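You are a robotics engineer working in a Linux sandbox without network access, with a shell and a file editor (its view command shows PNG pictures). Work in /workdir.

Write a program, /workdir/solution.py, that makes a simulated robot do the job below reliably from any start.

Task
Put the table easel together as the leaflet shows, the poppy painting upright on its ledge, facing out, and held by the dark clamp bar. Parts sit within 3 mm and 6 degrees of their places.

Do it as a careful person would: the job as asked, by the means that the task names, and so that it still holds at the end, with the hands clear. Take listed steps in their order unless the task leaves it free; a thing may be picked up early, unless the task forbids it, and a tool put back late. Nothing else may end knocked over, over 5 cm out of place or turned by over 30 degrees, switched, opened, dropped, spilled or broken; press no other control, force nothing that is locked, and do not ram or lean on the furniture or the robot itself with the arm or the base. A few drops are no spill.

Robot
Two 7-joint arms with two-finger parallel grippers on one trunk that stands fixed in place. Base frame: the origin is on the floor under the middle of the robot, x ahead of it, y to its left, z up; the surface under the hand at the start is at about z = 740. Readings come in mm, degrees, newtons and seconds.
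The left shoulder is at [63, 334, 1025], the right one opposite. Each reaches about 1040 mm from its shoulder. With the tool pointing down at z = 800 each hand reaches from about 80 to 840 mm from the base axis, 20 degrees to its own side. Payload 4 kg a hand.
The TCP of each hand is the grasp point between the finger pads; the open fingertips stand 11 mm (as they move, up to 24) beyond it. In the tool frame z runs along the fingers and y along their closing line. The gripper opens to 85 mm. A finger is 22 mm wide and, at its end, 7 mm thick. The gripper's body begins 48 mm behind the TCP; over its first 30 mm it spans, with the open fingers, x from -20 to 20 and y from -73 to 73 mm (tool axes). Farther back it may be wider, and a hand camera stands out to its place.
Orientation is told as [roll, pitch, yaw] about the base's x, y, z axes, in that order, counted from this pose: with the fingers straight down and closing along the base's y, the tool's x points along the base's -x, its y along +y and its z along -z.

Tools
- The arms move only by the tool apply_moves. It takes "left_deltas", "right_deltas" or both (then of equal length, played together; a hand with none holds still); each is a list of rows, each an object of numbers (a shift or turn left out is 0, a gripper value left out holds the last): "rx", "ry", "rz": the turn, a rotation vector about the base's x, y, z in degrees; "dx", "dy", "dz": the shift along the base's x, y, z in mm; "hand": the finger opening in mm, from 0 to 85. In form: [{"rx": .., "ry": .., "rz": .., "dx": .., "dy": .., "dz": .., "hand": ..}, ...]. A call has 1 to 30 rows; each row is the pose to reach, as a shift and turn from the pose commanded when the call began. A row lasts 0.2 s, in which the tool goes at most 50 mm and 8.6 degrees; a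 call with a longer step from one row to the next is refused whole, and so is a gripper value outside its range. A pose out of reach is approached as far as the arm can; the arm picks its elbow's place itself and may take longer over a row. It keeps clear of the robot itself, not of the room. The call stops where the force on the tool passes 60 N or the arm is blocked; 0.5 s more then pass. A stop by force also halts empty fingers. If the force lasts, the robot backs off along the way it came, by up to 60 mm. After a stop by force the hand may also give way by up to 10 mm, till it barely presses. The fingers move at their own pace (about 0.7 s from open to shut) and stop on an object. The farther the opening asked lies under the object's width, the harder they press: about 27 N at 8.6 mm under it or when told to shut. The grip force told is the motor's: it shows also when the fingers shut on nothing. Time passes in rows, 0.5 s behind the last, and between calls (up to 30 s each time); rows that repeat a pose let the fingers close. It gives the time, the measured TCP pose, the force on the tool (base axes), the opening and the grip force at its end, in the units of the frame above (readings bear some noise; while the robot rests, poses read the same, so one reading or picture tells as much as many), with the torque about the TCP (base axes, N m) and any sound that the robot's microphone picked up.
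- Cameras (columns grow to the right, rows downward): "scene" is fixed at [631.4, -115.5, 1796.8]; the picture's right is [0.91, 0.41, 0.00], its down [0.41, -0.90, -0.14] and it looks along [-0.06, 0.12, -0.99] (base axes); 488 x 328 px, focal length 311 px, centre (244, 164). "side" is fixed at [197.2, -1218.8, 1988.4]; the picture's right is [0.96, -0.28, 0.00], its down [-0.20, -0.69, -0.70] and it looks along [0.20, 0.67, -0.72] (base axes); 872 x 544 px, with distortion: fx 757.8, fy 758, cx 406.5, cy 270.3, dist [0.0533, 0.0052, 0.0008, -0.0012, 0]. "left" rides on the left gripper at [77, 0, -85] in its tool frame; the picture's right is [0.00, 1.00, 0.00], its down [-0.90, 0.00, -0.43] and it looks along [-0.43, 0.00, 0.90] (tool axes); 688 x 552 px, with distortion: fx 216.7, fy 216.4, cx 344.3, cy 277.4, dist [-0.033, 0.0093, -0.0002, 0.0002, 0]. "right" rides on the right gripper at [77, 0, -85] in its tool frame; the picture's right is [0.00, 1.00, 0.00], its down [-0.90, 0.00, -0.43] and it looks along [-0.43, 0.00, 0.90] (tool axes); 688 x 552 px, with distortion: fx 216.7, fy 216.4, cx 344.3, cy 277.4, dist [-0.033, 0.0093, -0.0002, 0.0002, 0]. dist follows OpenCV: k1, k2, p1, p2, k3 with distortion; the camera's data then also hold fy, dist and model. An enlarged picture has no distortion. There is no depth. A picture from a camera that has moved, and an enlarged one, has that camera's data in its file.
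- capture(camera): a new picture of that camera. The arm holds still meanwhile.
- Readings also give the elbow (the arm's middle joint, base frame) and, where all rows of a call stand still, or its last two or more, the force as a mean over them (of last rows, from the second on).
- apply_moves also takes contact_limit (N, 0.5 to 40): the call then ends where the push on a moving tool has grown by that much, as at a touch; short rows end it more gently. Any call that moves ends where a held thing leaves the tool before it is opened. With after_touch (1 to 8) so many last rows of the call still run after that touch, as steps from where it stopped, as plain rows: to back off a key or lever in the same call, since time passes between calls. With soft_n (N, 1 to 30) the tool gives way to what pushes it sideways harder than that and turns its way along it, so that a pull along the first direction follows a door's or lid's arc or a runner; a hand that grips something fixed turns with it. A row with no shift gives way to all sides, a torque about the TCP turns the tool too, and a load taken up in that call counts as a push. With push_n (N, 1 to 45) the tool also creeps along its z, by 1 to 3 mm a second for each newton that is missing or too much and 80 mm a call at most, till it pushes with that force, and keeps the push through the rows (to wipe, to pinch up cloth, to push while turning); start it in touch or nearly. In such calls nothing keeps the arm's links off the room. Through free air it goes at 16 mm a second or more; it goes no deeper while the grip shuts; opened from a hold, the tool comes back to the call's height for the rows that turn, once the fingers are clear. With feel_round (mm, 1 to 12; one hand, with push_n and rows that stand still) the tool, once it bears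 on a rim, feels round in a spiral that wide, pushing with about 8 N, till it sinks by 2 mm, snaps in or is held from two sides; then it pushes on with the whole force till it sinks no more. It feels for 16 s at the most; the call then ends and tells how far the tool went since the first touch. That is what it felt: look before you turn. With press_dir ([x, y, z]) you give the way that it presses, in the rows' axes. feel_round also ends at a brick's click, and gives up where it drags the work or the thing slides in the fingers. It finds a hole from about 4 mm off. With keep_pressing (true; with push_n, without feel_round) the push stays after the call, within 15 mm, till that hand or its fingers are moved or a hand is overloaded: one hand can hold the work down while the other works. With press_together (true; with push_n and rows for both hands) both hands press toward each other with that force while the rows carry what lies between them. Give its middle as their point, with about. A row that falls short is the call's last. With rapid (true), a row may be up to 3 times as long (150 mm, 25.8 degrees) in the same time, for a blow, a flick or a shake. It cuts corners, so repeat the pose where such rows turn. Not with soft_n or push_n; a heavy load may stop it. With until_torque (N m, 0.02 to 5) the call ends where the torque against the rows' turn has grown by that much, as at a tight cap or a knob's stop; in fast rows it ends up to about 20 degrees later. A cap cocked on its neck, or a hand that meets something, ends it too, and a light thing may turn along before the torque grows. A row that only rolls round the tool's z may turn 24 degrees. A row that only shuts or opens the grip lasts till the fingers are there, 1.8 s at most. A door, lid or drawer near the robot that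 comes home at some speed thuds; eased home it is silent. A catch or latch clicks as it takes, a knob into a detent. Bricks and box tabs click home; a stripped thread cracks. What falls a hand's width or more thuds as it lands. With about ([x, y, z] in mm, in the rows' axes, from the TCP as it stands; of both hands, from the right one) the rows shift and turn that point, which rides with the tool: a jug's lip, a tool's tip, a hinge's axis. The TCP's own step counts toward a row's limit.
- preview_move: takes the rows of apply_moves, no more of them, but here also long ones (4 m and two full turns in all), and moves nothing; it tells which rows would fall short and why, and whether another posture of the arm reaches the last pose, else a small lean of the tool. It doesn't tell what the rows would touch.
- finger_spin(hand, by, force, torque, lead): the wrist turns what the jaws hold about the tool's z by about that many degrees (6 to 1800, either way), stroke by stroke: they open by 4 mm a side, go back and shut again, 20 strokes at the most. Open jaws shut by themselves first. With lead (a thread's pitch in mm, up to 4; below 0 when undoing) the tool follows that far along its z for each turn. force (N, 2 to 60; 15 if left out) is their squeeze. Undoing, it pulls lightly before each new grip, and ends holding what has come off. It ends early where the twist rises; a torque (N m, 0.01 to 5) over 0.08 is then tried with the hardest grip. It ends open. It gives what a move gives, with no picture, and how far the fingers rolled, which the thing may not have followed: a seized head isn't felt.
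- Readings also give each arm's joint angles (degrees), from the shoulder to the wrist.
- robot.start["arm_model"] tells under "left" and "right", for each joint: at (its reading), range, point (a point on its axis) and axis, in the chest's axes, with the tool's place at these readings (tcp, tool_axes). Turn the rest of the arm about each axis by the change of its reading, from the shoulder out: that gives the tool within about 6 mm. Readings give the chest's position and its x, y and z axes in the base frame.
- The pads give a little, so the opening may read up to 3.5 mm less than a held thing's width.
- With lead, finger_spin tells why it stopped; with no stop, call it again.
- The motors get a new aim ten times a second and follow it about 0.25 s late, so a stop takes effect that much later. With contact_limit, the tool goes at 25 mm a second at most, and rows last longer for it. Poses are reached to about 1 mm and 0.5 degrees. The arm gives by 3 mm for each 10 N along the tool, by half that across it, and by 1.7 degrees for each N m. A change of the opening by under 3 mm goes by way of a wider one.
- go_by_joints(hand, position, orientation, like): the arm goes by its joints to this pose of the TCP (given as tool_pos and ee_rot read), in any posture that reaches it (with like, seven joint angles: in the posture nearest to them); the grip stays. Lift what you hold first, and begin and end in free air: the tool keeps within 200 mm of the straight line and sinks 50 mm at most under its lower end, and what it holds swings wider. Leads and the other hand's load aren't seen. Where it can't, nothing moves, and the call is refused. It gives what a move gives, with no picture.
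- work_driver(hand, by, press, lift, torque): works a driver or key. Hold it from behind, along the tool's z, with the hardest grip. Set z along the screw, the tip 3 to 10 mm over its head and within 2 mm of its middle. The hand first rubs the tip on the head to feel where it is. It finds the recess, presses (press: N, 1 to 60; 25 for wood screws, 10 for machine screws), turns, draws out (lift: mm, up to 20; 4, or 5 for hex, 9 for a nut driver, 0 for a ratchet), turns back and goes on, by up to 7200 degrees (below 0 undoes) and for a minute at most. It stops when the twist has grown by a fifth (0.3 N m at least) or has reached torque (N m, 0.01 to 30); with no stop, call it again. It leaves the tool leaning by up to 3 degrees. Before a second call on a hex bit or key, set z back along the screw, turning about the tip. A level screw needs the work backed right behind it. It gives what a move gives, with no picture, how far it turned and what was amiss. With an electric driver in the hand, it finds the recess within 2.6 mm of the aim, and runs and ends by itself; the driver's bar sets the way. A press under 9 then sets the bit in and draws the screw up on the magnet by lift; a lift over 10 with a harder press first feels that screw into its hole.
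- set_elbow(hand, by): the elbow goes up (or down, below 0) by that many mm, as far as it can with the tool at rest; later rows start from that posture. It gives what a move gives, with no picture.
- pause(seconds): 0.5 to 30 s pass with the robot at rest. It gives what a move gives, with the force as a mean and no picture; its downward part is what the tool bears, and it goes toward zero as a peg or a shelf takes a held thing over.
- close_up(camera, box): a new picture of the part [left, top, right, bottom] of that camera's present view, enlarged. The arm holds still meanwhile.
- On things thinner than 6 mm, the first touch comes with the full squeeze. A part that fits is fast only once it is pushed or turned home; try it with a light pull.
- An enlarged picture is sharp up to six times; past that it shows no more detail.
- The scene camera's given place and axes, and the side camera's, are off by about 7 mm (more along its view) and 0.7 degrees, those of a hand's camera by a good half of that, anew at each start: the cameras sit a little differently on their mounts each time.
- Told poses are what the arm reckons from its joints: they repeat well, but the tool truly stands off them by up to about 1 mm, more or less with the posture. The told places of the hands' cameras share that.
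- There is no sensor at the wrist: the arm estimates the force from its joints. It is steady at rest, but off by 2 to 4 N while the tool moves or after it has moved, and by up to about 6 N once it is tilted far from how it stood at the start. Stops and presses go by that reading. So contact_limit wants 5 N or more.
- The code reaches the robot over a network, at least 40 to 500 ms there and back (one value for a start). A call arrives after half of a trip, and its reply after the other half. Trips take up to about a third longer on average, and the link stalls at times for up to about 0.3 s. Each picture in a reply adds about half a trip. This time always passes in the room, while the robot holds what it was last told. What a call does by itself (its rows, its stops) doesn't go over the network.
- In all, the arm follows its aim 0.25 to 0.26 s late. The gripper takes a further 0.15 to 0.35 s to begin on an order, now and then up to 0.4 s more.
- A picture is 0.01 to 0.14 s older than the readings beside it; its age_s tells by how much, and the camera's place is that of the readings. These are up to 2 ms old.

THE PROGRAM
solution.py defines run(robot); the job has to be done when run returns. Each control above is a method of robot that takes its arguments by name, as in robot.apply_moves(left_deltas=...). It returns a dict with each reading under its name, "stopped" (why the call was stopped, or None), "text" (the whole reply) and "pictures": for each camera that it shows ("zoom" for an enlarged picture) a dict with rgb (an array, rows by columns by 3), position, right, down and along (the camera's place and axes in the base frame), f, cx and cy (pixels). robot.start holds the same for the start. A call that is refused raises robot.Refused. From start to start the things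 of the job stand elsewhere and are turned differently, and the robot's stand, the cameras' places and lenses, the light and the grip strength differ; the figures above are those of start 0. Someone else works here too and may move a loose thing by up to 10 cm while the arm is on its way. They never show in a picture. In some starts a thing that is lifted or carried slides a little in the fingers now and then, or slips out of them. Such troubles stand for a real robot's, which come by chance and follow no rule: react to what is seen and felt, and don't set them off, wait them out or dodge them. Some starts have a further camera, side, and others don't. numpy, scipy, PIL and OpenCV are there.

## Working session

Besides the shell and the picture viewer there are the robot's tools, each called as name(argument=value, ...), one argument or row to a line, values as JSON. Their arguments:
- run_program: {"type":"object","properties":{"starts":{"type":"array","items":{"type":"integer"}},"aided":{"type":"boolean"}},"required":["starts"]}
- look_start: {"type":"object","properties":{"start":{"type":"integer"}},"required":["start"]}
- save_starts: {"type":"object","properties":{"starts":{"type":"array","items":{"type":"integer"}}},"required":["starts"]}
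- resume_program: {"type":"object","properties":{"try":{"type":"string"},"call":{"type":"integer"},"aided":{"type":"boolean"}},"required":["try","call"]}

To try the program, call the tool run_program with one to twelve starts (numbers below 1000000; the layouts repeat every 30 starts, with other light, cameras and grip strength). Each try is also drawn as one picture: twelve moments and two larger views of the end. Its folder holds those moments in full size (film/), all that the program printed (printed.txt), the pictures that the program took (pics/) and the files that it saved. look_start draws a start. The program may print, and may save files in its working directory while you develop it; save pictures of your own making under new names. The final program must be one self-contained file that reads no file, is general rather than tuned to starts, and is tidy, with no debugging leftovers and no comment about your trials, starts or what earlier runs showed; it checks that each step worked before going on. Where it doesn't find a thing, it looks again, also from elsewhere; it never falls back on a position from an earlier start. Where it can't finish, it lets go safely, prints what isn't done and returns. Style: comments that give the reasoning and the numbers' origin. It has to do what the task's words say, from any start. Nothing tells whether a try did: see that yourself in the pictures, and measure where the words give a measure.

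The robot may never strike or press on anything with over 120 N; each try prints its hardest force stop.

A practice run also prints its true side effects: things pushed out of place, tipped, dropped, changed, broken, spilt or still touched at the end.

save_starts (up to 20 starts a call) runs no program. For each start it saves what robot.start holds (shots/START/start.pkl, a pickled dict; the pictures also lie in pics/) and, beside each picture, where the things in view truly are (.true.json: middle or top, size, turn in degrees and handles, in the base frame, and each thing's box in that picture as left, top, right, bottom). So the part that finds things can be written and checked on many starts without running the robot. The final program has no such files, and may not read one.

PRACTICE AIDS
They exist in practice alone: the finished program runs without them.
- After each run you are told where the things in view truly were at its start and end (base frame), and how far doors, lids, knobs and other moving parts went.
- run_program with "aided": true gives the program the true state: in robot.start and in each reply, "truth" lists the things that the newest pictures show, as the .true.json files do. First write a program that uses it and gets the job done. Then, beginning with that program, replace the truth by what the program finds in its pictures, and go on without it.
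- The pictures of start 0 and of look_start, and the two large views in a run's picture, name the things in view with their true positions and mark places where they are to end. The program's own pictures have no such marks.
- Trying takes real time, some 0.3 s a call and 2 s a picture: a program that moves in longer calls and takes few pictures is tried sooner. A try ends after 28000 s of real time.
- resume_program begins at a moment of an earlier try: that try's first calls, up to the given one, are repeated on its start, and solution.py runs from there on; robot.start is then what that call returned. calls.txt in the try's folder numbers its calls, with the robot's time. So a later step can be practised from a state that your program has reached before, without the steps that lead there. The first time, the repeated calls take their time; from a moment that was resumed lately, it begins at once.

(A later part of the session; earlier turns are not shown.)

```bash
cd /workdir && cat src/i_work.py; cat src/dev_rec.py; cat tools/build.py
```

```text
# ---------------------------------------------------------------------------
# The work itself
# ---------------------------------------------------------------------------

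TRIES = 6  # at one step
LIFT = 45.0  # mm straight up, clear of the other parts


class Work(Survey):
    def holds(self, hand, step):
        """The ways to take the step's part that are clear here and on the way in, best first."""
        obstacles = self.obstacles(hand, [step.part])

        def clear(opening, *poses):
            return min(room([(hand_shape(opening), np.eye(4))], T, obstacles, 5) for T in poses)

        options = []
        for rank, grasp in enumerate(step.grasps(hand.side)):
            way_in = [step.short_of_seat(mm) @ grasp for mm in np.linspace(0, step.depth + step.hover, 4)]
            there = min(clear(step.width, *way_in), clear(step.width + 10, way_in[0]))
            for P in step.alike():
                T = P @ grasp
                if there < 0.3 or T[2, 2] > -0.55:
                    continue
                for spare in (14, 9, 5):
                    here = min(clear(step.width, T), clear(step.width + spare, T, T @ shift(z=-20)))
                    if here > 0.5:
                        options.append((min(here, 2) + there / 2 + spare / 6 - rank / 10, P, grasp, step.width + spare, here, there, rank))
                        break
        options.sort(key=lambda option: -option[0])
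        if options: log('grasp', step.title, len(options), *options[0][3:])  #DEV
        return [option[1:4] for option in options]

    def pick(self, hand, step):
        part = step.part
        obstacles = self.obstacles(hand, [part])
        for P, grasp, opening in self.holds(hand, step):
            T, movers = P @ grasp, [(hand_shape(step.width), np.eye(4)), (part.shape, inv(grasp))]
            before, seated = (step.short_of_seat(mm) @ grasp for mm in (step.depth + step.hover, 0))
            carries = [self.route(movers, shift(z=LIFT) @ T, before, obstacles, long_way) for long_way in (False, True)]
            paths = [[T @ shift(z=-60), T] + carry + [seated, seated @ shift(z=-60)] for carry in carries if carry]
            log('   carries', len(paths))  #DEV
            if self.travel(hand, paths, opening) is not None:
                break
        else:
            raise Setback("no grasp is free")
        views = [self.view(hand, apply(P, part.shape.corners), 15)]
        seen = self.refit(part, views, Guess(part.shape, P, doubt(P, 0.7, 0.5, 2), part.shape.middle))
        DEV.show('pick')  #DEV
        DEV.compare(part, seen, 'pick')  #DEV
        if seen.support < SEEN:
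            part.pose = None
            raise Setback("it no longer lies where it was seen")
        part.pose = seen.pose
        part.pose = min(step.alike(), key=lambda Q: sum(apart(P, Q)))
        T = part.pose @ grasp
        hand.move([T @ shift(z=-45)], opening)
        hand.feel(T, 10)
        if apart(hand.at, T)[0] > 2.5:
            raise Setback("the fingers met something on their way")
        hand.grip(0)
        if abs(hand.opening - step.width) > 2.5:
            raise Setback(f"the fingers shut to {hand.opening:.0f} mm, not {step.width}")
        hand.load, hand.hold = part, inv(grasp)
        hand.move([shift(z=LIFT) @ hand.aim], pace=0.3)

    def standing(self, part):
        """What is known of a part of the easel before another look at it."""
        if part is self.base:
            return Guess(BASE, part.pose, [2, 2, 0.1, *LEVEL, 1], BASE.middle)
        return Guess(part.shape, part.pose, [1, 1, 0.1, 0.7, 0.7, 1], np.zeros(3))

    def in_fingers(self, hand, T):
        """What is known of a held part: it can slide between the pads, and turn about their closing line."""
        pads = inv(T) @ hand.at @ shift(z=fingertip(hand.opening) - 5)
        closing = np.abs(pads[:3, 1]) > 0.7
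        return Guess(hand.load.shape, T, np.r_[np.where(closing, 1, 4), np.where(closing, 5, 1)], pads[:3, 3])

    def measure(self, hand, step, watchers):
        """Finds the held part and what it is to go on in the same pictures, so that the cameras' errors cancel."""
        part, carriers = hand.load, step.carriers
        views = [self.view(each, step.mouths(), 35) for each in watchers]
        whole = np.vstack([step.mouths(), apply(hand.at @ hand.hold, part.shape.corners)])
        views.append(self.view(watchers[-1], whole, 70))
        pads = hand.at @ shift(z=fingertip(hand.opening) - 5)
        held = None
        for angle in (0, 10, -10, 20, -20, 30, -30):
            if held is None or held.support < 0.85:
                T = pads @ turn(y=angle) @ inv(pads) @ hand.at @ hand.hold
                held = best_of([held, self.refit(part, views, self.in_fingers(hand, T))])
        guesses = [self.in_fingers(hand, held.pose)] + [self.standing(carrier) for carrier in carriers]
        sightings = fit(views, guesses, self.things([part] + carriers), 4)
        DEV.show('measure')  #DEV
        for each, seen in zip([part] + carriers, sightings):
            DEV.compare(each, seen, f'  moved {gap(each.pose, seen.pose)}')  #DEV
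            if seen.support < SEEN:
                raise Setback(f"the {each.name} isn't to be seen where it should be")
            each.pose = seen.pose
        log('  rel', gap(step.seat(), part.pose))  #DEV
        hand.hold = inv(hand.at) @ part.pose

    def steady(self, hand):
        """Holds the base by the foot on the hand's side: pushed sideways, it slides at 2 N."""
        foot = self.base.pose @ shift(y=101 * hand.side) @ turn(z=90)
        obstacles = self.obstacles(hand)
        grips = [foot @ pinch(0, 58 * end, 12, end, tilt, 22) for end in (1, -1) for tilt in (25, 15)]
        grips = [T for T in grips if min(clearance(hand_shape(45), T, *thing) for thing in obstacles) > 4]
        k = self.travel(hand, [[T @ shift(z=-50), T] for T in grips], 45)
        if k is not None:
            hand.move([grips[k]], pace=0.3)
            hand.grip(0)
        return k is not None

    def ease_in(self, hand, step, rim):
        """Brings the part past an edge that it meets rim mm short of its seat. Gives the aim's allowance.

        The base slides under the least drag, so a part that bears on the edge is lifted and tried a
        little to the side. Going 4.5 mm too far presses with 7 N or so.
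        """
        way = step.direction()
        across = np.array([self.base.pose[:3, 0], np.cross(way, self.base.pose[:3, 0])])
        # Friction leaves the arm some tenths of a mm off its aim, alike in like moves.
        allowance = gap(hand.at @ hand.hold, hand.aim @ hand.hold)
        for k, aside in enumerate(step.asides):
            allowance[:3] -= allowance[:3] @ way * way
            aside = np.r_[aside @ across, 0, 0, 0]
            back = [shift(*(-mm * way)) @ hand.aim for mm in (4, 8)] if k else []
            hand.play(back + [moved(step.short_of_seat(rim + mm), allowance + aside) @ inv(hand.hold)
                              for mm in (4, 2, 0.5, -1, -2.5, -4.5, -4.5)])
            miss = gap(step.short_of_seat(rim), hand.at @ hand.hold)
            log('  peck', k, aside[:3], miss)  #DEV
            if miss[:3] @ way > 1.8:
                return allowance + aside
            allowance -= 0.4 * (miss - aside)
        raise Setback("it catches on an edge")

    def insert(self, hand, step):
        allowance = np.zeros(6)

        def slide(mm):
            goal = moved(step.short_of_seat(mm), allowance) @ inv(hand.hold)
            for _ in range(3):  # the force reading alone may stop it
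                if gap(hand.at, goal)[:3] @ step.direction() > 3:
                    hand.feel(goal, 10)

        for rim in step.rims:
            slide(rim + 4)
            allowance = self.ease_in(hand, step, rim)
        slide(-1)
        hand.press(step.direction(), step.push)

    def withdraw(self, hand):
        """Lets go of what the fingers are shut on, and backs away if they are near anything."""
        if hand.reading("gripper_force") > 5 and hand.opening > 3:
            hand.grip(min(85, hand.opening + 10))
        hand.load = None
        if room(hand.movers(), hand.at, self.obstacles(hand)) < 20:
            hand.move([hand.aim @ shift(z=-60)], pace=0.4)

    def inspect(self, step, watchers):
        """Whether the part, let go, sits in its place."""
        part = step.part
        around = [self.base] + [carrier for carrier in step.carriers if carrier is not self.base]
        views = [self.view(each, apply(step.seat(), part.shape.corners), 60) for each in watchers]
        guesses = [Guess(part.shape, step.seat(), [2] * 6, np.zeros(3))] + [self.standing(each) for each in around]
        sightings = fit(views, guesses, self.things([part] + around), 4)
        DEV.show('verify')  #DEV
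        for each, seen in zip([part] + around, sightings):
            DEV.compare(each, seen, 'verify')  #DEV
            if seen.support > SEEN:
                each.pose = seen.pose
        log('DONE', step.title, DEV.rec.n, gap(step.seat(), part.pose))  #DEV
        dist, angle = apart(step.seat(), part.pose)
        return sightings[0].support > SEEN and dist < 2.5 and angle < 5

    def put_in(self, step):
        part = step.part
        if part.pose is None:
            raise Setback("it isn't to be found")
        self.focus = apply(part.pose, part.shape.middle)
        hand = next((each for each in self.hands if each.load), None)
        if hand is None:
            hand = self.hands[int((step.side or apply(inv(self.base.pose), self.focus)[1]) > 0)]
            self.park(self.other(hand))
            self.pick(hand, step)
        other = self.other(hand)
        path = [step.short_of_seat(mm) @ inv(hand.hold) for mm in (step.depth + step.hover, 0)]
        if self.travel(hand, [path]) is None:
            raise Setback("there is no way to its place")
        sights = [(azimuth, elevation) for round_by, elevation in step.sights
                  for azimuth in (180 + round_by * hand.side, -round_by * hand.side)]
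        watching = part.shape is PEG and self.steady(other) or self.face(other, step.mouths().mean(0) + (0, 0, 20), sights, 220)
        watchers = [hand] + [other] * watching
        self.measure(hand, step, watchers)
        hand.move([step.short_of_seat(step.depth + 6) @ inv(hand.hold)], pace=0.2)
        self.measure(hand, step, watchers)
        self.insert(hand, step)
        self.measure(hand, step, watchers)
        if abs(gap(step.seat(), part.pose)[:3] @ step.direction()) > 2.5:
            raise Setback("it didn't go home")
        self.withdraw(hand)
        self.withdraw(other)
        part.fitted = self.inspect(step, watchers)
        self.settle()
        if not part.fitted:
            part.pose = None
            raise Setback("it didn't stay in its place")

    def recover(self, step):
        for hand in self.hands:
            if hand.load and hand.opening < 3:
                self.focus = apply(hand.at @ hand.hold, hand.load.shape.middle)
                hand.load.pose, hand.load = None, None
                hand.move([shift(z=40) @ hand.aim], pace=0.4)
            if hand.load:
                raise SystemExit('setback with load')  #DEV
            else:
                self.withdraw(hand)
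        self.find_missing(self.focus)

    def assemble(self):
        self.survey()
        for step in self.steps:
            for _ in range(TRIES):
                if step.part.fitted:
                    break
                try:
                    self.put_in(step)
                except (Setback, self.robot.Refused) as trouble:
                    print(f"The {step.title}: {trouble}.")
                    self.recover(step)
            if not step.part.fitted:
                return


def run(robot):
    Work(robot).assemble()
import pickle, time, os, sys, traceback
np.set_printoptions(precision=2, suppress=True, linewidth=220)
class DEV:
    draw = None
    last = None
    @staticmethod
    def fitted(views, guesses, others, sightings, H):
        DEV.last = (views, guesses, others, sightings, H, [v.camera for v in views], [v.jitter for v in views])
    @staticmethod
    def show(tag):
        if DEV.draw: DEV.draw(tag)
    @staticmethod
    def compare(part, seen=None, tag=''):
        if part.pose is None: print(tag, part.name, 'NOT FOUND'); return
        T = seen.pose if seen else part.pose
        c = apply(T, part.shape.middle)
        cands = [t for t in (DEV.rec.truth or []) if t['name'].endswith(part.name)]
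        t = min(cands, key=lambda t: np.linalg.norm(c - t['centre']), default=None)
        print(tag, part.name, c, rotvec(T[:3, :3]), seen and (round(float(seen.support), 2), int(seen.samples)), 'err', t and c - t['centre'])
    @staticmethod
    def scene(views, bench):
        if DEV.draw:
            DEV.last = (views, [Guess(s, T, 0, 0) for s, T in bench.things()], [], [Sighting(T, 0, 0) for s, T in bench.things()], None, [v.camera for v in views], None)
            DEV.draw('scene')
def log(*a, **k): print(*a, **k)
class Rec:
    def __init__(s, robot, old=None):
        s.robot = robot; s.Refused = robot.Refused; s.old = old
        s.start = old['calls'][0][2] if old else robot.start
        s.n = 0; s.states = {}; s.state = old['state'] if old else None; s.h = 'left'
        if RESUME and not old:
            s.state = pickle.load(open(RESUME[0] + '/states.pkl', 'rb'))[RESUME[1]]
            s.start = {**s.state['start'], **{k: v for k, v in s.start.items() if k not in ('pictures', 'arm_model')}}
        if s.state: s.n = s.state['n']; s.states[s.n] = s.state
        s.calls = [('start', {}, s.start)]; s.truth = s.start.get('truth')
        DEV.rec = s
    def __getattr__(s, name):
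        def call(**kw):
            if s.old:
                if len(s.calls) >= len(s.old['calls']): raise SystemExit('log ends')
                n0, kw0, r = s.old['calls'][len(s.calls)]
                if n0 != name: raise SystemExit(f'replay differs at {s.n+1}: {n0} / {name}')
            else:
                try: r = getattr(s.robot, name)(**kw)
                except s.Refused as e: r = str(e)
            s.calls.append((name, kw, r))
            if isinstance(r, str): print('   REFUSED', name, r); raise s.Refused(r)
            s.n += 1
            s.truth = r.get('truth') or s.truth
            if 'fall short' in r.get('text', '') and name == 'preview_move': print('   PREVIEW', r['text'][:200])
            if 'clock' in r:
                h = kw.get('hand') or ('left' if 'left_deltas' in kw else 'right' if 'right_deltas' in kw else s.h); s.h = h
                extra = [l for l in r['text'].split('\n') if not l.startswith(('left_', 'right_', 'chest', 'clock', 'left joints', 'right joints'))]
                print(f'   #{s.n} t={r["clock"]} {h[0]}', name[:5], r[h+'_tool_pos'], r[h+'_ee_rot'], 'F', r[h+'_contact_force'], 'o', r[h+'_opening'], r[h+'_gripper_force'], 'J', [int(a) for a in r[h+'_joint angles']], {k: v for k, v in kw.items() if k in ('contact_limit', 'push_n', 'soft_n')} or '', *extra)
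            return r
        return call
def _checkpoint(w):
    start = {**DEV.rec.start, **w.hands[0].readings, 'pictures': {k: DEV.rec.start['pictures'][k] for k in ('left', 'right')}}
    DEV.rec.states[DEV.rec.n] = dict(n=DEV.rec.n, start=start, parts=[(None if p.pose is None else p.pose.copy(), p.fitted) for p in w.parts],
        hands=[(h.mount, h.aim, h.load and w.parts.index(h.load), h.hold) for h in w.hands])
    print('CHECKPOINT', DEV.rec.n, 'cpu', round(time.process_time()))
_survey, _put_in = Work.survey, Work.put_in
def _dev_survey(w):
    st = DEV.rec.state
    if not st:
        _survey(w); _checkpoint(w); return
    for p, (T, f) in zip(w.parts, st['parts']): p.pose, p.fitted = T, f
    for h, (m, a, l, hold) in zip(w.hands, st['hands']): h.mount, h.aim, h.load, h.hold = m, a, l and w.parts[l], hold
def _dev_put_in(w, step):
    _put_in(w, step); _checkpoint(w)
    if STOP and step.title.startswith(STOP): raise SystemExit
Work.survey, Work.put_in = _dev_survey, _dev_put_in
_run = run
def run(robot):
    offline = 'offline' in vars(type(robot))
    rec = Rec(robot, robot.offline if offline else None)
    t0 = time.time()
    real = sys.stdout
    if not offline: sys.stdout = open('dev.txt', 'w')
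    try: _run(rec)
    except SystemExit as e: print(e)
    except Exception: traceback.print_exc(file=sys.stdout)
    finally:
        print('cpu', round(time.process_time()), 'real', round(time.time() - t0))
        if not offline:
            for name, data in (('log.pkl', dict(calls=rec.calls, state=rec.state)), ('states.pkl', rec.states)):
                with open(name, 'wb') as f: pickle.dump(data, f)
            sys.stdout.close(); sys.stdout = real
            print(''.join(l for l in open('dev.txt') if l.startswith(('The ', 'cpu', 'Not', 'Trace')))[-500:])
import sys,glob,re,os
# [STOP=title] build.py [final | dev [run call]]
src=''.join(open(f).read() for f in sorted(glob.glob('/workdir/src/[a-z]_*.py')))
if len(sys.argv)>1 and sys.argv[1]=='final':
    src=''.join(l for l in src.splitlines(True) if '#DEV' not in l).rstrip()+'\n'
else:
    res=(glob.glob(f'/workdir/runs/{sys.argv[2]}*')[0],int(sys.argv[3])) if len(sys.argv)>3 else None
    if os.environ.get('EXTRA'): src+=open(os.environ['EXTRA']).read()
    src+=f'\nRESUME={res!r}\nSTOP={os.environ.get("STOP")!r}\n'+open('/workdir/src/dev_rec.py').read()
if __name__=='__main__':
    compile(src,'solution.py','exec'); open('/workdir/solution.py','w').write(src)
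```

```bash
cd /workdir && cat tools/replay.py tools/dev.py tools/mont.py; ls runs | tail; ls shots | head -40; grep -v '^   cand' runs/026_start2/dev.txt | cut -c1-230 | sed -n 1,140p
```

```text
# replay.py runprefix [from=call] [tags...]: replays a logged run offline with the present sources; draws the tagged fits to v/
import sys
args=sys.argv[1:]
exec(open('/workdir/tools/dev.py').read())
folder=(glob.glob(f'/workdir/runs/{args[0]}') or glob.glob(f'/workdir/runs/{args[0]}*'))[0]
if 'own' in args:
    exec(open(folder+'/solution.py').read()); RESUME=STOP=None
for f in glob.glob('/workdir/v/r_*.png'): os.remove(f)
def draw(tag):
    if not any(tag.startswith(a) or a=='all' for a in args[1:]): return
    views,guesses,others,sightings,H,cams,jit=DEV.last
    ims=[]
    for v,c in zip(views,cams):
        old=v.camera; v.camera=c
        ims.append(overlay(v,[(g.shape,s.pose) for g,s in zip(guesses,sightings)],others,1,f'{DEV.rec.n} {tag}'))
        v.camera=old
    mont(ims,2 if len(ims)!=3 else 3,f'/workdir/v/r_{DEV.rec.n:03d}_{tag}.png')
DEV.draw=draw
LOG=pickle.load(open(folder+'/log.pkl','rb'))
for a in args:
    if a.startswith('from='):
        states=pickle.load(open(folder+'/states.pkl','rb'))
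        n=max(k for k in states if k<=int(a[5:])); k=LOG['state']['n'] if LOG['state'] else 0; i=1
        while k<n: k+=not isinstance(LOG['calls'][i][2],str); i+=1
        LOG=dict(calls=[('start',{},states[n]['start'])]+LOG['calls'][i:],state=states[n])
class Off:
    offline=LOG
    class Refused(Exception): pass
run(Off())
import pickle,time,sys,json,glob
for _f in sorted(glob.glob('/workdir/src/[a-z]_*.py')): exec(compile(open(_f).read(),_f,'exec'))
if 'run' not in globals(): run=None
RESUME=STOP=None
exec(open('/workdir/src/dev_rec.py').read())
def overlay(view,things,others=[],k=1,tag=''):
    im=cv2.resize(view.rgb.clip(0,255).astype(np.uint8),None,fx=k,fy=k,interpolation=cv2.INTER_CUBIC)
    for i,(s,T) in enumerate(things):
        w,p,o=visible_edges(view,s,T,others+things[:i]+things[i+1:])
        px=(view.project(apply(T,p))[0]+.5)*k-.5
        for q,oo in zip(px,o): cv2.circle(im,tuple(np.round(q*16).astype(int)),12,(0,255,0) if oo else (255,0,255),-1,cv2.LINE_AA,4)
    cv2.putText(im,tag,(5,18),0,.6,(0,255,255),2)
    return im
def mont(ims,cols,out):
    ims=list(ims);H=max(i.shape[0] for i in ims);W=max(i.shape[1] for i in ims)
    ims=[np.pad(i,((0,H-i.shape[0]),(0,W-i.shape[1]),(0,0))) for i in ims]
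    while len(ims)%cols: ims.append(ims[0]*0)
    cv2.imwrite(out,np.vstack([np.hstack(ims[i:i+cols]) for i in range(0,len(ims),cols)])[...,::-1])
def truth(s):
    th={}
    for f in sorted(glob.glob(f'/workdir/shots/{s%30}/pics/*.true.json')):
        for t in json.load(open(f))['things']: th[(t['name'],tuple(t['centre']))]=t
    return list(th.values())
import sys
from PIL import Image
# mont.py out cols rot files...
out,cols,rot=sys.argv[1],int(sys.argv[2]),int(sys.argv[3])
ims=[Image.open(f).convert('RGB').rotate(rot) for f in sys.argv[4:]]
w=max(i.width for i in ims);h=max(i.height for i in ims)
rows=(len(ims)+cols-1)//cols
M=Image.new('RGB',(w*cols,h*rows))
for k,i in enumerate(ims): M.paste(i,((k%cols)*w,(k//cols)*h))
M.save(out)
019_start0
020_start0
021_start0
022_start0
023_start0
024_start0
025_start0
026_start1
026_start2
026_start3
0
1
10
11
12
13
14
15
16
17
18
19
2
20
21
22
23
24
25
26
27
28
29
3
4
5
6
7
8
9
base [(0.94, 527), (0.94, 527), (0.42, 545), (0.42, 545), (0.88, 541), (0.88, 541), (0.4, 542), (0.4, 542)] [426.24  20.38 743.05]
   #2 t=7.9 l apply [436.3, 403.7, 1083.3] [-0.1, 0.0, 45.0] F [-1.2, -0.9, 0.9] o 85.3 0.0 J [-62, 27, -79, 87, 26, 87, 118] 
   #4 t=14.8 r apply [446.4, -75.1, 934.8] [-25.8, -20.7, 143.9] F [-1.5, -1.3, -0.8] o 85.3 0.1 J [17, 23, 6, 110, -47, 50, -20] 
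   #5 t=17.4 r apply [425.9, -73.6, 919.9] [-0.2, -40.0, 90.0] F [-1.2, -1.3, 0.0] o 85.3 0.0 J [16, 25, 9, 117, -61, 51, -51] 
   #8 t=22.1 r apply [259.8, 20.7, 904.6] [0.2, 15.2, -179.9] F [-1.7, 0.2, 0.3] o 85.3 0.1 J [82, 20, 14, 114, 14, 42, -79] 
   #11 t=24.8 r apply [372.3, 20.3, 946.0] [-0.1, -0.2, 179.9] F [-1.4, -0.5, -0.3] o 85.3 0.1 J [55, 26, 10, 90, -5, 62, -43] 
calib right [-0.9  -1.11 -6.34  0.75  0.44 -0.21] [424.74  15.68 747.51] [0.91 0.97 0.98]
   #14 t=29.5 r apply [440.9, -405.5, 1083.3] [-0.2, -0.2, 134.9] F [0.0, -0.3, -0.8] o 85.3 0.2 J [17, 11, 36, 88, -7, 82, -25] 
   #16 t=36.4 l apply [425.2, 114.1, 927.2] [2.9, -39.3, -94.9] F [1.1, 2.0, 1.5] o 85.3 0.1 J [-21, 27, -32, 116, -39, 41, -63] 
   #17 t=37.8 l apply [424.5, 109.5, 924.7] [0.0, -40.1, -90.0] F [0.5, 1.0, 0.5] o 85.3 0.1 J [-20, 28, -32, 117, -40, 40, -65] 
   #20 t=42.5 l apply [258.1, 16.0, 909.8] [0.0, 14.9, -180.0] F [0.5, 1.6, 2.7] o 85.3 0.1 J [50, 17, -22, 118, 30, 44, -93] 
   #23 t=46.9 l apply [424.6, -151.0, 909.7] [-0.1, 14.9, -89.9] F [-0.6, 0.8, 1.2] o 85.3 0.1 J [56, 58, -1, 38, 9, 95, -147] 
   #26 t=51.4 l apply [371.2, 15.4, 951.4] [-0.2, 0.2, 179.8] F [1.8, -1.1, -0.7] o 85.3 0.1 J [25, 26, -29, 94, 14, 63, -58] 
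calib left [-0.73  1.36 -1.82  0.21 -0.14 -0.3 ] [424.54  14.77 748.23] [0.91 0.97 0.98 0.99 0.98 0.97 0.98]
   #29 t=56.2 l apply [435.3, 403.5, 1087.9] [-0.2, 0.1, -135.0] F [1.8, -1.9, -0.5] o 85.3 0.1 J [-16, 10, -6, 87, 1, 82, -35] 
   #31 t=59.9 r apply [322.6, -123.2, 1054.7] [0.1, -0.1, 90.2] F [-1.9, -1.7, -0.3] o 85.3 0.1 J [50, 3, 13, 101, -1, 75, -126] 
   #34 t=62.8 r apply [488.9, -122.6, 1054.8] [0.1, -0.1, 90.2] F [-0.7, -1.3, -0.1] o 85.3 0.0 J [40, 23, 23, 76, -9, 82, -107] 
   #37 t=66.4 r apply [441.4, -405.3, 1088.2] [0.1, -0.1, 90.2] F [-2.2, 0.6, 1.7] o 85.3 0.1 J [14, 11, 32, 87, -6, 83, -71] 
   #39 t=69.8 l apply [323.5, 163.9, 1054.5] [-0.4, -0.1, -90.2] F [1.5, 0.7, -0.2] o 85.3 0.1 J [9, 2, -22, 103, 0, 75, -122] 
   #42 t=72.7 l apply [489.4, 163.7, 1054.8] [-0.1, 0.0, -90.2] F [-0.5, 1.0, 2.4] o 85.3 0.0 J [9, 22, -17, 78, 6, 80, -116] 
board [419.93  15.05 748.23] 0.77 1397
review base [424.77  14.98 766.84] [-0.02  0.04 -0.06] (0.96, 653) err [-0.23 -0.02 -0.16]
found ledge [392.58 269.94 770.63] [ 0.27 -0.12  0.02] (0.91, 911) err [ 0.58 -0.06  0.63]
found post [ 319.24 -238.77  763.73] [89.81  0.34 -0.36] (0.99, 485) err [-0.76  0.23  0.73]
found post [319.87 268.98 763.51] [ -0.07 127.01 127.46] (0.97, 487) err [-0.13 -0.02  0.51]
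found painting [ 464.49 -225.03  808.91] [-0.17  0.01 -0.02] (0.93, 443) err [-0.51 -0.03  0.91]
found clamp bar [536.32 323.38 764.15] [   2.46    5.88 -134.35] (0.95, 572) err [0.32 0.38 1.15]
found top rail [ 379.61 -234.91  763.84] [-0.11 -2.04  0.03] (0.99, 434) err [-0.39  0.09  0.84]
   #45 t=105.9 l apply [435.5, 403.6, 1088.0] [-0.1, 0.0, -90.2] F [0.5, -1.5, 0.9] o 85.3 0.1 J [-17, 10, -7, 87, 1, 82, -80] 
   #47 t=110.2 r apply [292.0, 92.0, 1062.5] [0.1, 0.0, 90.2] F [-2.4, -0.8, 0.9] o 85.3 0.1 J [64, 23, 5, 73, -2, 83, -148] 
   #50 t=113.0 r apply [403.1, 92.0, 1054.8] [0.1, -0.1, 90.2] F [-1.9, 0.2, 0.4] o 85.3 0.1 J [54, 33, 7, 59, -4, 87, -137] 
board [419.38  14.89 748.23] 0.88 126
review base [424.65  14.9  767.69] [-0.23 -0.19 -0.  ] (0.98, 668) err [-0.35 -0.1   0.69]
review ledge [392.58 269.94 770.63] [ 0.27 -0.12  0.02] (0.0, 0) err [ 0.58 -0.06  0.63]
review post [ 319.24 -238.77  763.73] [89.81  0.34 -0.36] (0.0, 0) err [-0.76  0.23  0.73]
review post [319.87 268.98 763.51] [ -0.07 127.01 127.46] (0.0, 0) err [-0.13 -0.02  0.51]
review painting [ 464.49 -225.03  808.91] [-0.17  0.01 -0.02] (0.0, 0) err [-0.51 -0.03  0.91]
review clamp bar [536.32 323.38 764.15] [   2.46    5.88 -134.35] (0.0, 0) err [0.32 0.38 1.15]
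review top rail [ 379.61 -234.91  763.84] [-0.11 -2.04  0.03] (0.0, 0) err [-0.39  0.09  0.84]
found peg [314.38  66.16 754.33] [-0.41  1.91  0.1 ] (0.94, 185) err [-0.62  0.16 -0.67]
found peg [314.46 -36.76 752.95] [  5.98   0.07 178.66] (0.92, 180) err [-0.54 -0.76 -2.05]
CHECKPOINT 51 cpu 70
   #53 t=122.9 r apply [441.1, -406.1, 1087.7] [0.1, -0.1, 90.2] F [-0.5, -0.7, 0.1] o 85.3 0.0 J [8, 10, 24, 87, -4, 82, -73] 
grasp left post 12 34 3.1360548290607575 5 2
   carries 2
   #55 t=130.1 l apply [319.4, 270.6, 826.6] [0.0, 34.8, 90.3] F [0.8, 1.0, 1.5] o 33.6 0.2 J [-54, 38, -41, 135, -19, 26, 126] 
pick post [320.18 269.69 763.47] [ -0.01 127.19 127.28] (1.0, 172) err [0.18 0.69 0.47]
   #57 t=131.8 l apply [319.6, 262.3, 814.5] [0.1, 34.8, 90.3] F [0.3, 2.4, 2.7] o 33.6 0.1 J [-52, 41, -41, 136, -19, 22, 125] 
   #58 t=134.4 l apply [319.8, 236.4, 777.7] [0.0, 34.7, 90.3] F [0.8, 1.0, 0.3] o 33.6 0.1 J [-47, 49, -40, 138, -20, 10, 125] {'contact_limit': 10}
   #59 t=136.1 l apply [319.9, 236.5, 777.7] [0.0, 34.7, 89.7] F [-0.1, 0.9, -0.1] o 20.0 23.5 J [-46, 49, -40, 138, -20, 10, 125] 
   #60 t=138.3 l apply [320.2, 236.2, 822.9] [0.0, 34.7, 89.7] F [0.3, 1.3, -2.4] o 20.0 23.3 J [-49, 40, -44, 137, -21, 20, 122] 
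   #62 t=145.3 l apply [388.1, 139.4, 927.2] [44.6, -19.7, -161.1] F [-0.1, 1.9, -0.9] o 20.0 23.8 J [-28, 27, -28, 125, -52, 46, 18] 
   #63 t=149.5 l apply [424.7, 88.4, 911.8] [0.2, -55.1, -90.1] F [-0.9, 1.0, 0.0] o 20.0 24.4 J [-16, 35, -20, 121, -66, 48, -33] 
   #65 t=155.4 r apply [490.9, -81.7, 865.0] [-11.9, 0.0, -129.9] F [-1.6, -1.5, -0.3] o 85.3 0.2 J [15, 40, -13, 85, -2, 59, 25] 
  moved [ 0.05  0.12 -0.09  0.26 -0.1   0.94] post [424.47  74.08 945.21] [ 0.16 -0.22  1.  ] (1.0, 131) err [-0.53  0.08  1.21]
  moved [-0.35  0.13  0.04  0.09 -0.05 -0.15] base [424.35  14.93 767.27] [ 0.09 -0.05 -0.15] (0.95, 749) err [-0.65 -0.07  0.27]
  rel [ 0.44 -0.5  63.85  0.07 -0.16  1.16]
   #69 t=158.6 l apply [424.9, 89.2, 888.3] [0.3, -55.1, -91.2] F [-0.3, 0.3, -0.1] o 20.0 23.7 J [-16, 39, -20, 121, -66, 47, -29] 
  moved [-0.09 -0.14  0.42  0.03 -0.08  0.69] post [424.12  74.67 921.93] [ 0.19 -0.35  0.67] (1.0, 170) err [-0.88 -0.33  0.93]
  moved [ 0.02  0.17  0.03  0.04 -0.    0.  ] base [424.37  15.08 767.3 ] [ 0.13 -0.05 -0.15] (0.96, 711) err [-0.63  0.08  0.3 ]
  rel [ 0.38 -0.01 40.49  0.06 -0.3   0.82]
   #73 t=161.6 l apply [425.6, 89.0, 880.8] [-0.5, -55.5, -91.3] F [1.7, 1.4, 7.9] o 20.0 23.9 J [-16, 41, -20, 120, -65, 47, -29] 
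  peck 0 [0. 0. 0.] [ 0.15 -0.77 -0.91 -0.33  0.17  0.07]
   #74 t=164.1 l apply [425.4, 89.9, 878.0] [-0.6, -55.0, -91.3] F [2.3, 2.5, 3.3] o 20.0 23.6 J [-16, 41, -19, 120, -65, 47, -29] 
  peck 1 [0. 0. 0.] [-0.15  0.97 -3.83  0.17  0.21 -0.01]
   #75 t=166.3 l apply [424.8, 89.8, 848.6] [-0.5, -55.3, -91.3] F [0.9, 4.5, 5.7] o 20.0 23.4 J [-16, 46, -20, 120, -68, 44, -23] {'contact_limit': 10}
   #76 t=167.5 l apply [424.8, 89.9, 848.6] [-0.7, -55.3, -91.2] F [-0.2, 2.2, 1.4] o 20.0 24.0 J [-16, 46, -20, 120, -68, 44, -23] {'contact_limit': 6.0} stopped in row 3 (left hand): the force on the tool changed by as much as w
  moved [ 0.19  0.78 -0.16  0.32 -0.09  0.04] post [424.14  75.55 882.12] [ 0.32  0.13 -0.11] (1.0, 167) err [-0.86 -0.45  1.12]
  moved [-1.09  1.07  0.04 -0.04  0.03 -0.35] base [423.29  16.17 767.34] [ 0.1  -0.02 -0.5 ] (0.96, 831) err [-0.71  0.17  0.34]
  rel [0.03 0.09 0.68 0.23 0.15 0.39]
   #80 t=170.1 l apply [424.3, 89.3, 848.6] [-0.2, -54.9, -91.6] F [-0.1, 1.7, 0.2] o 30.0 0.2 J [-16, 46, -20, 120, -68, 44, -23] 
   #81 t=172.3 l apply [426.7, 138.2, 883.1] [-0.6, -55.2, -91.6] F [0.8, -1.0, -0.5] o 30.0 0.1 J [-21, 40, -16, 118, -59, 53, -30] 
verify post [424.33  75.47 882.33] [0.49 0.02 0.37] (1.0, 233) err [-0.67 -0.53  1.33]
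verify base [423.62  16.06 767.33] [ 0.07 -0.   -0.48] (0.96, 886) err [-0.38  0.06  0.33]
DONE left post 83 [0.15 0.51 0.93 0.42 0.02 0.85]
CHECKPOINT 83 cpu 74
   #85 t=177.0 l apply [435.7, 402.9, 1088.4] [-0.3, 0.3, -135.2] F [-0.5, -1.3, 0.3] o 30.0 0.1 J [-14, 9, -5, 87, 1, 82, -34] 
   #86 t=179.2 l apply [435.7, 402.9, 1088.4] [-0.3, 0.3, -135.2] F [-0.4, -1.6, 0.4] o 85.3 0.1 J [-14, 9, -5, 87, 1, 82, -34] 
grasp right post 12 34 3.2533242473666846 5 1
   carries 2
   #88 t=183.9 r apply [319.4, -251.2, 819.5] [-0.6, 44.9, -90.2] F [0.1, -0.8, 0.2] o 34.4 0.2 J [-64, 54, -52, 134, -2, 24, 112] 
pick post [ 319.86 -239.51  763.61] [   0.53 -127.09  127.02] (1.0, 164) err [-0.14 -0.51  0.61]
   #90 t=185.6 r apply [320.6, -241.6, 808.1] [-0.6, 44.9, -90.2] F [-3.3, 0.7, -0.5] o 34.4 0.1 J [-62, 56, -51, 134, -1, 21, 111] 
   #91 t=188.2 r apply [319.7, -210.3, 776.6] [-0.6, 44.9, -90.2] F [-1.7, -1.8, -1.2] o 34.4 0.1 J [-54, 62, -48, 136, 0, 10, 110] {'contact_limit': 10}
   #92 t=189.9 r apply [319.7, -210.3, 776.6] [-0.5, 44.9, -90.2] F [-2.1, -2.4, -1.4] o 20.0 23.6 J [-54, 62, -48, 136, 0, 10, 110] 
   #93 t=192.1 r apply [320.0, -210.5, 821.7] [-0.5, 44.9, -90.2] F [-1.4, -0.1, -3.2] o 20.0 23.7 J [-58, 55, -54, 136, -3, 17, 107] 
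   #95 t=199.1 r apply [388.5, -108.3, 927.4] [-40.8, -20.6, 157.8] F [-2.6, -0.4, -1.1] o 20.0 23.8 J [-28, 28, -37, 124, -48, 38, 4] 
   #96 t=203.1 r apply [423.1, -56.9, 915.9] [0.0, -45.0, 89.9] F [-3.2, -0.3, -1.1] o 20.0 24.1 J [-9, 30, -24, 118, -57, 38, -53] 
   #98 t=209.9 l apply [546.1, 58.4, 877.1] [-0.2, 25.2, 39.9] F [0.6, -0.9, 1.3] o 85.3 0.0 J [-2, 60, -49, 61, 17, 79, 104] 
  moved [ 0.27  0.02 -0.7   0.26  0.13 -0.16] post [423.59 -44.77 945.08] [ 0.26  0.13 -0.26] (1.0, 136) err [-0.41 -0.77  1.08]
  moved [ 0.33 -0.1   0.    0.02  0.05  0.02] base [423.97  15.98 767.23] [ 0.02  0.05 -0.46] (0.96, 716) err [-0.03 -0.02  0.23]
  rel [-0.18 -0.17 63.88  0.23  0.08  0.2 ]
   #102 t=213.2 r apply [423.4, -56.6, 892.1] [0.0, -45.0, 89.9] F [-1.1, -1.1, 0.4] o 20.0 24.2 J [-10, 33, -25, 119, -60, 35, -48] 
  moved [-0.09 -0.13 -0.28  0.02 -0.19 -0.01] post [423.46 -44.65 921.2 ] [ 0.28 -0.06 -0.27] (0.98, 179) err [-0.54 -1.65  0.2 ]
  moved [0.01 0.09 0.03 0.02 0.05 0.  ] base [423.99  16.07 767.26] [ 0.05  0.1  -0.45] (0.97, 645) err [-0.01  0.07  0.26]
  rel [ 0.11 -0.1  39.99  0.24 -0.17  0.18]
   #106 t=216.2 r apply [423.5, -55.8, 881.4] [0.0, -44.4, 89.8] F [-1.7, 0.8, -1.6] o 20.0 23.9 J [-9, 35, -25, 120, -61, 33, -47] 
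  peck 0 [0. 0. 0.] [ 0.17 -0.32 -4.83 -0.36 -0.17  0.08]
   #107 t=218.5 r apply [423.4, -55.9, 852.8] [0.0, -44.5, 89.8] F [-1.3, -1.4, 4.5] o 20.0 23.4 J [-10, 40, -27, 121, -64, 29, -40] {'contact_limit': 10}
   #108 t=219.9 r apply [423.3, -55.8, 852.9] [-0.1, -44.5, 89.8] F [-1.3, -0.3, 1.3] o 20.0 24.1 J [-10, 39, -27, 121, -65, 29, -40] {'contact_limit': 6.0} stopped in row 3 (right hand): the force on the tool changed by as much a
  moved [-0.74 -0.61  0.53 -0.81  0.8  -0.47] post [424.43 -42.4  882.4 ] [-1.03  0.66 -0.91] (0.98, 170) err [0.43 0.6  1.4 ]
  moved [-0.03  0.33 -0.   -0.18 -0.07 -0.01] base [423.94  16.45 767.26] [-0.13  0.03 -0.46] (0.95, 622) err [-0.06  0.45  0.26]
  rel [-0.53 -1.13  1.03 -0.9   0.63 -0.44]
   #112 t=222.6 r apply [423.4, -55.9, 852.9] [-0.1, -44.5, 89.8] F [-1.3, -0.3, 1.9] o 30.0 0.1 J [-10, 39, -27, 121, -65, 29, -40] 
   #113 t=224.8 r apply [422.7, -98.4, 895.0] [-0.1, -44.5, 89.8] F [-2.0, -0.3, -1.7] o 30.0 0.1 J [-14, 32, -22, 120, -56, 40, -47] 
verify post [423.37 -44.32 882.15] [ 0.23  0.03 -0.9 ] (0.99, 228) err [-0.63 -0.32  1.15]
verify base [423.93  16.46 767.24] [-0.05  0.04 -0.48] (0.96, 807) err [-0.07  0.46  0.24]
DONE right post 115 [-0.11 -0.27  0.87  0.27 -0.01 -0.41]
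CHECKPOINT 115 cpu 77
   #117 t=229.2 r apply [440.6, -405.7, 1088.0] [-0.1, -0.2, 134.8] F [-0.9, -1.5, 1.4] o 30.0 0.2 J [-18, 10, -8, 86, 1, 82, -35] 
   #118 t=231.3 r apply [440.6, -405.6, 1087.9] [-0.2, 0.3, 134.8] F [-1.2, -0.8, 1.3] o 85.3 0.1 J [-18, 10, -8, 87, 1, 82, -35] 
grasp left peg 2 28 1.9034903140623207 1.4977936870123454 0
   carries 2
   #120 t=239.0 l apply [350.8, 90.7, 1081.2] [5.6, -12.5, -127.0] F [1.2, 0.3, 1.5] o 28.0 0.1 J [12, 6, -17, 95, -11, 74, -81] 
   #121 t=242.4 l apply [314.2, 96.6, 836.0] [-0.2, -12.9, -89.9] F [-0.2, 1.0, 1.9] o 28.0 0.1 J [19, 23, -17, 129, -11, 21, -114] 
pick peg [314.62  65.16 755.04] [-0.31 25.01 -0.1 ] (1.0, 93) err [-0.38 -0.84  0.04]
   #123 t=244.1 l apply [315.0, 92.0, 821.8] [-0.2, -12.9, -90.0] F [0.6, 1.6, 2.3] o 28.0 0.0 J [20, 25, -16, 130, -11, 18, -114] 
   #124 t=246.8 l apply [314.8, 82.2, 778.0] [-0.2, -12.9, -89.9] F [-0.2, 0.6, 2.0] o 28.0 0.1 J [22, 33, -15, 131, -12, 9, -113] {'contact_limit': 10}
   #125 t=248.4 l apply [314.8, 82.3, 778.1] [-0.2, -12.9, -89.9] F [0.0, 0.6, 1.6] o 14.0 23.6 J [22, 33, -15, 131, -12, 9, -113] 
   #126 t=250.6 l apply [314.7, 82.2, 822.9] [-0.2, -12.9, -89.9] F [1.4, 0.1, -0.4] o 14.0 23.7 J [21, 25, -17, 129, -9, 18, -117] 
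   #128 t=257.1 l apply [415.5, 132.1, 834.6] [25.3, -11.5, -96.1] F [-0.1, 0.0, 2.5] o 14.0 24.1 J [32, 23, 5, 139, 11, -10, -127] 
   #130 t=261.1 r apply [499.7, -85.3, 831.0] [0.2, -14.9, 179.3] F [0.2, -2.0, 2.1] o 45.2 0.1 J [13, 50, -23, 75, 10, 70, -36] 
   #131 t=263.5 r apply [486.9, -85.3, 783.1] [0.2, -14.9, 179.3] F [-1.0, -1.4, 1.6] o 45.2 0.1 J [13, 53, -22, 79, 11, 62, -36] 
   #132 t=265.4 r apply [486.9, -85.2, 783.1] [0.1, -14.9, 179.4] F [-1.8, -0.1, 1.5] o 22.0 23.6 J [13, 53, -22, 79, 11, 62, -36] 
  moved [-0.63  1.43  0.    0.09  0.94 -0.06] peg [424.21 115.82 814.29] [ 0.37  1.18 -0.64] (1.0, 177) err [-0.79 -0.18  0.29]
  moved [-0.34 -0.53  0.33  0.11 -0.09  2.16] post [423.88  75.67 881.56] [ 0.11 -0.09  1.68] (0.99, 147) err [-1.12 -0.33  0.56]
  moved [-0.66 -0.42 -0.17  0.   -0.1  -0.16] base [423.22  16.03 767.07] [ 0.   -0.1  -0.64] (0.97, 167) err [-0.78  0.03  0.07]
  rel [ 0.43 33.02 -0.29  0.25  1.28 -2.32]
   #136 t=268.4 l apply [414.4, 122.4, 834.9] [26.3, -11.7, -94.2] F [-1.3, 0.8, 2.5] o 14.0 24.1 J [39, 24, 9, 139, 6, -12, -127] 
  moved [ 0.   -0.08  0.09 -0.25  1.27  0.18] peg [423.94 106.27 814.71] [-0.16  1.5   1.64] (0.97, 153) err [-1.06  0.27  0.71]
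  moved [ 0.18 -0.13  0.15 -0.11 -0.14  0.47] post [423.75  75.79 881.71] [-0.01 -0.23  2.14] (1.0, 140) err [-1.25 -0.21  0.71]
  moved [-0.41  0.31 -0.01  0.02 -0.07 -0.11] base [422.78  16.33 767.05] [ 0.03 -0.17 -0.75] (0.98, 141) err [-1.22  0.33  0.05]
  rel [ 0.19 23.49 -0.   -0.19  1.73 -0.5 ]
   #140 t=270.6 l apply [413.7, 115.6, 834.7] [27.9, -11.0, -94.1] F [-0.8, 1.9, 0.9] o 14.0 24.1 J [46, 25, 14, 139, 2, -13, -126] {'contact_limit': 10}
   #141 t=272.6 l apply [413.9, 106.5, 834.6] [28.0, -11.7, -94.2] F [-0.8, 2.1, 2.2] o 14.0 24.0 J [46, 25, 13, 139, 1, -14, -126] 
  peck 0 [0. 0. 0.] [ 0.2  -5.4   0.01 -0.31  0.07 -0.16]
   #142 t=273.8 l apply [413.6, 98.2, 834.5] [28.0, -11.6, -94.0] F [0.4, 5.3, 2.1] o 14.0 23.5 J [49, 25, 14, 138, 0, -13, -126] {'contact_limit': 10}
   #143 t=275.0 l apply [413.4, 97.2, 834.5] [27.9, -11.4, -93.9] F [1.2, 7.6, 2.9] o 14.0 23.7 J [50, 25, 15, 138, 0, -12, -126] {'contact_limit': 5}
   #144 t=275.8 l apply [413.4, 97.4, 834.4] [28.0, -11.5, -94.0] F [0.4, 5.5, 2.8] o 14.0 23.7 J [49, 25, 14, 138, 0, -13, -126] 
  moved [ 0.08 -0.21  0.08 -0.02 -0.21 -0.36] peg [423.76  81.18 814.55] [-0.14 -0.38  1.82] (1.0, 80) err [-0.24 -0.82  0.55]
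```

```bash
cd /workdir && ls runs/026_start2 runs/026_start2/film; ls start0/pics; ls v | wc -l
```

```text
runs/026_start2:
calls.txt
dev.txt
film
film.png
log.pkl
pics
printed.txt
solution.py
states.pkl

runs/026_start2/film:
00_0s.png
01_29s.png
02_51s.png
03_103s.png
04_138s.png
05_168s.png
06_210s.png
07_257s.png
08_322s.png
09_403s.png
10_476s.png
11_560s.png
000_left.json
000_left.png
000_right.json
000_right.png
000_scene.json
000_scene.png
000_side.json
000_side.png
4
```

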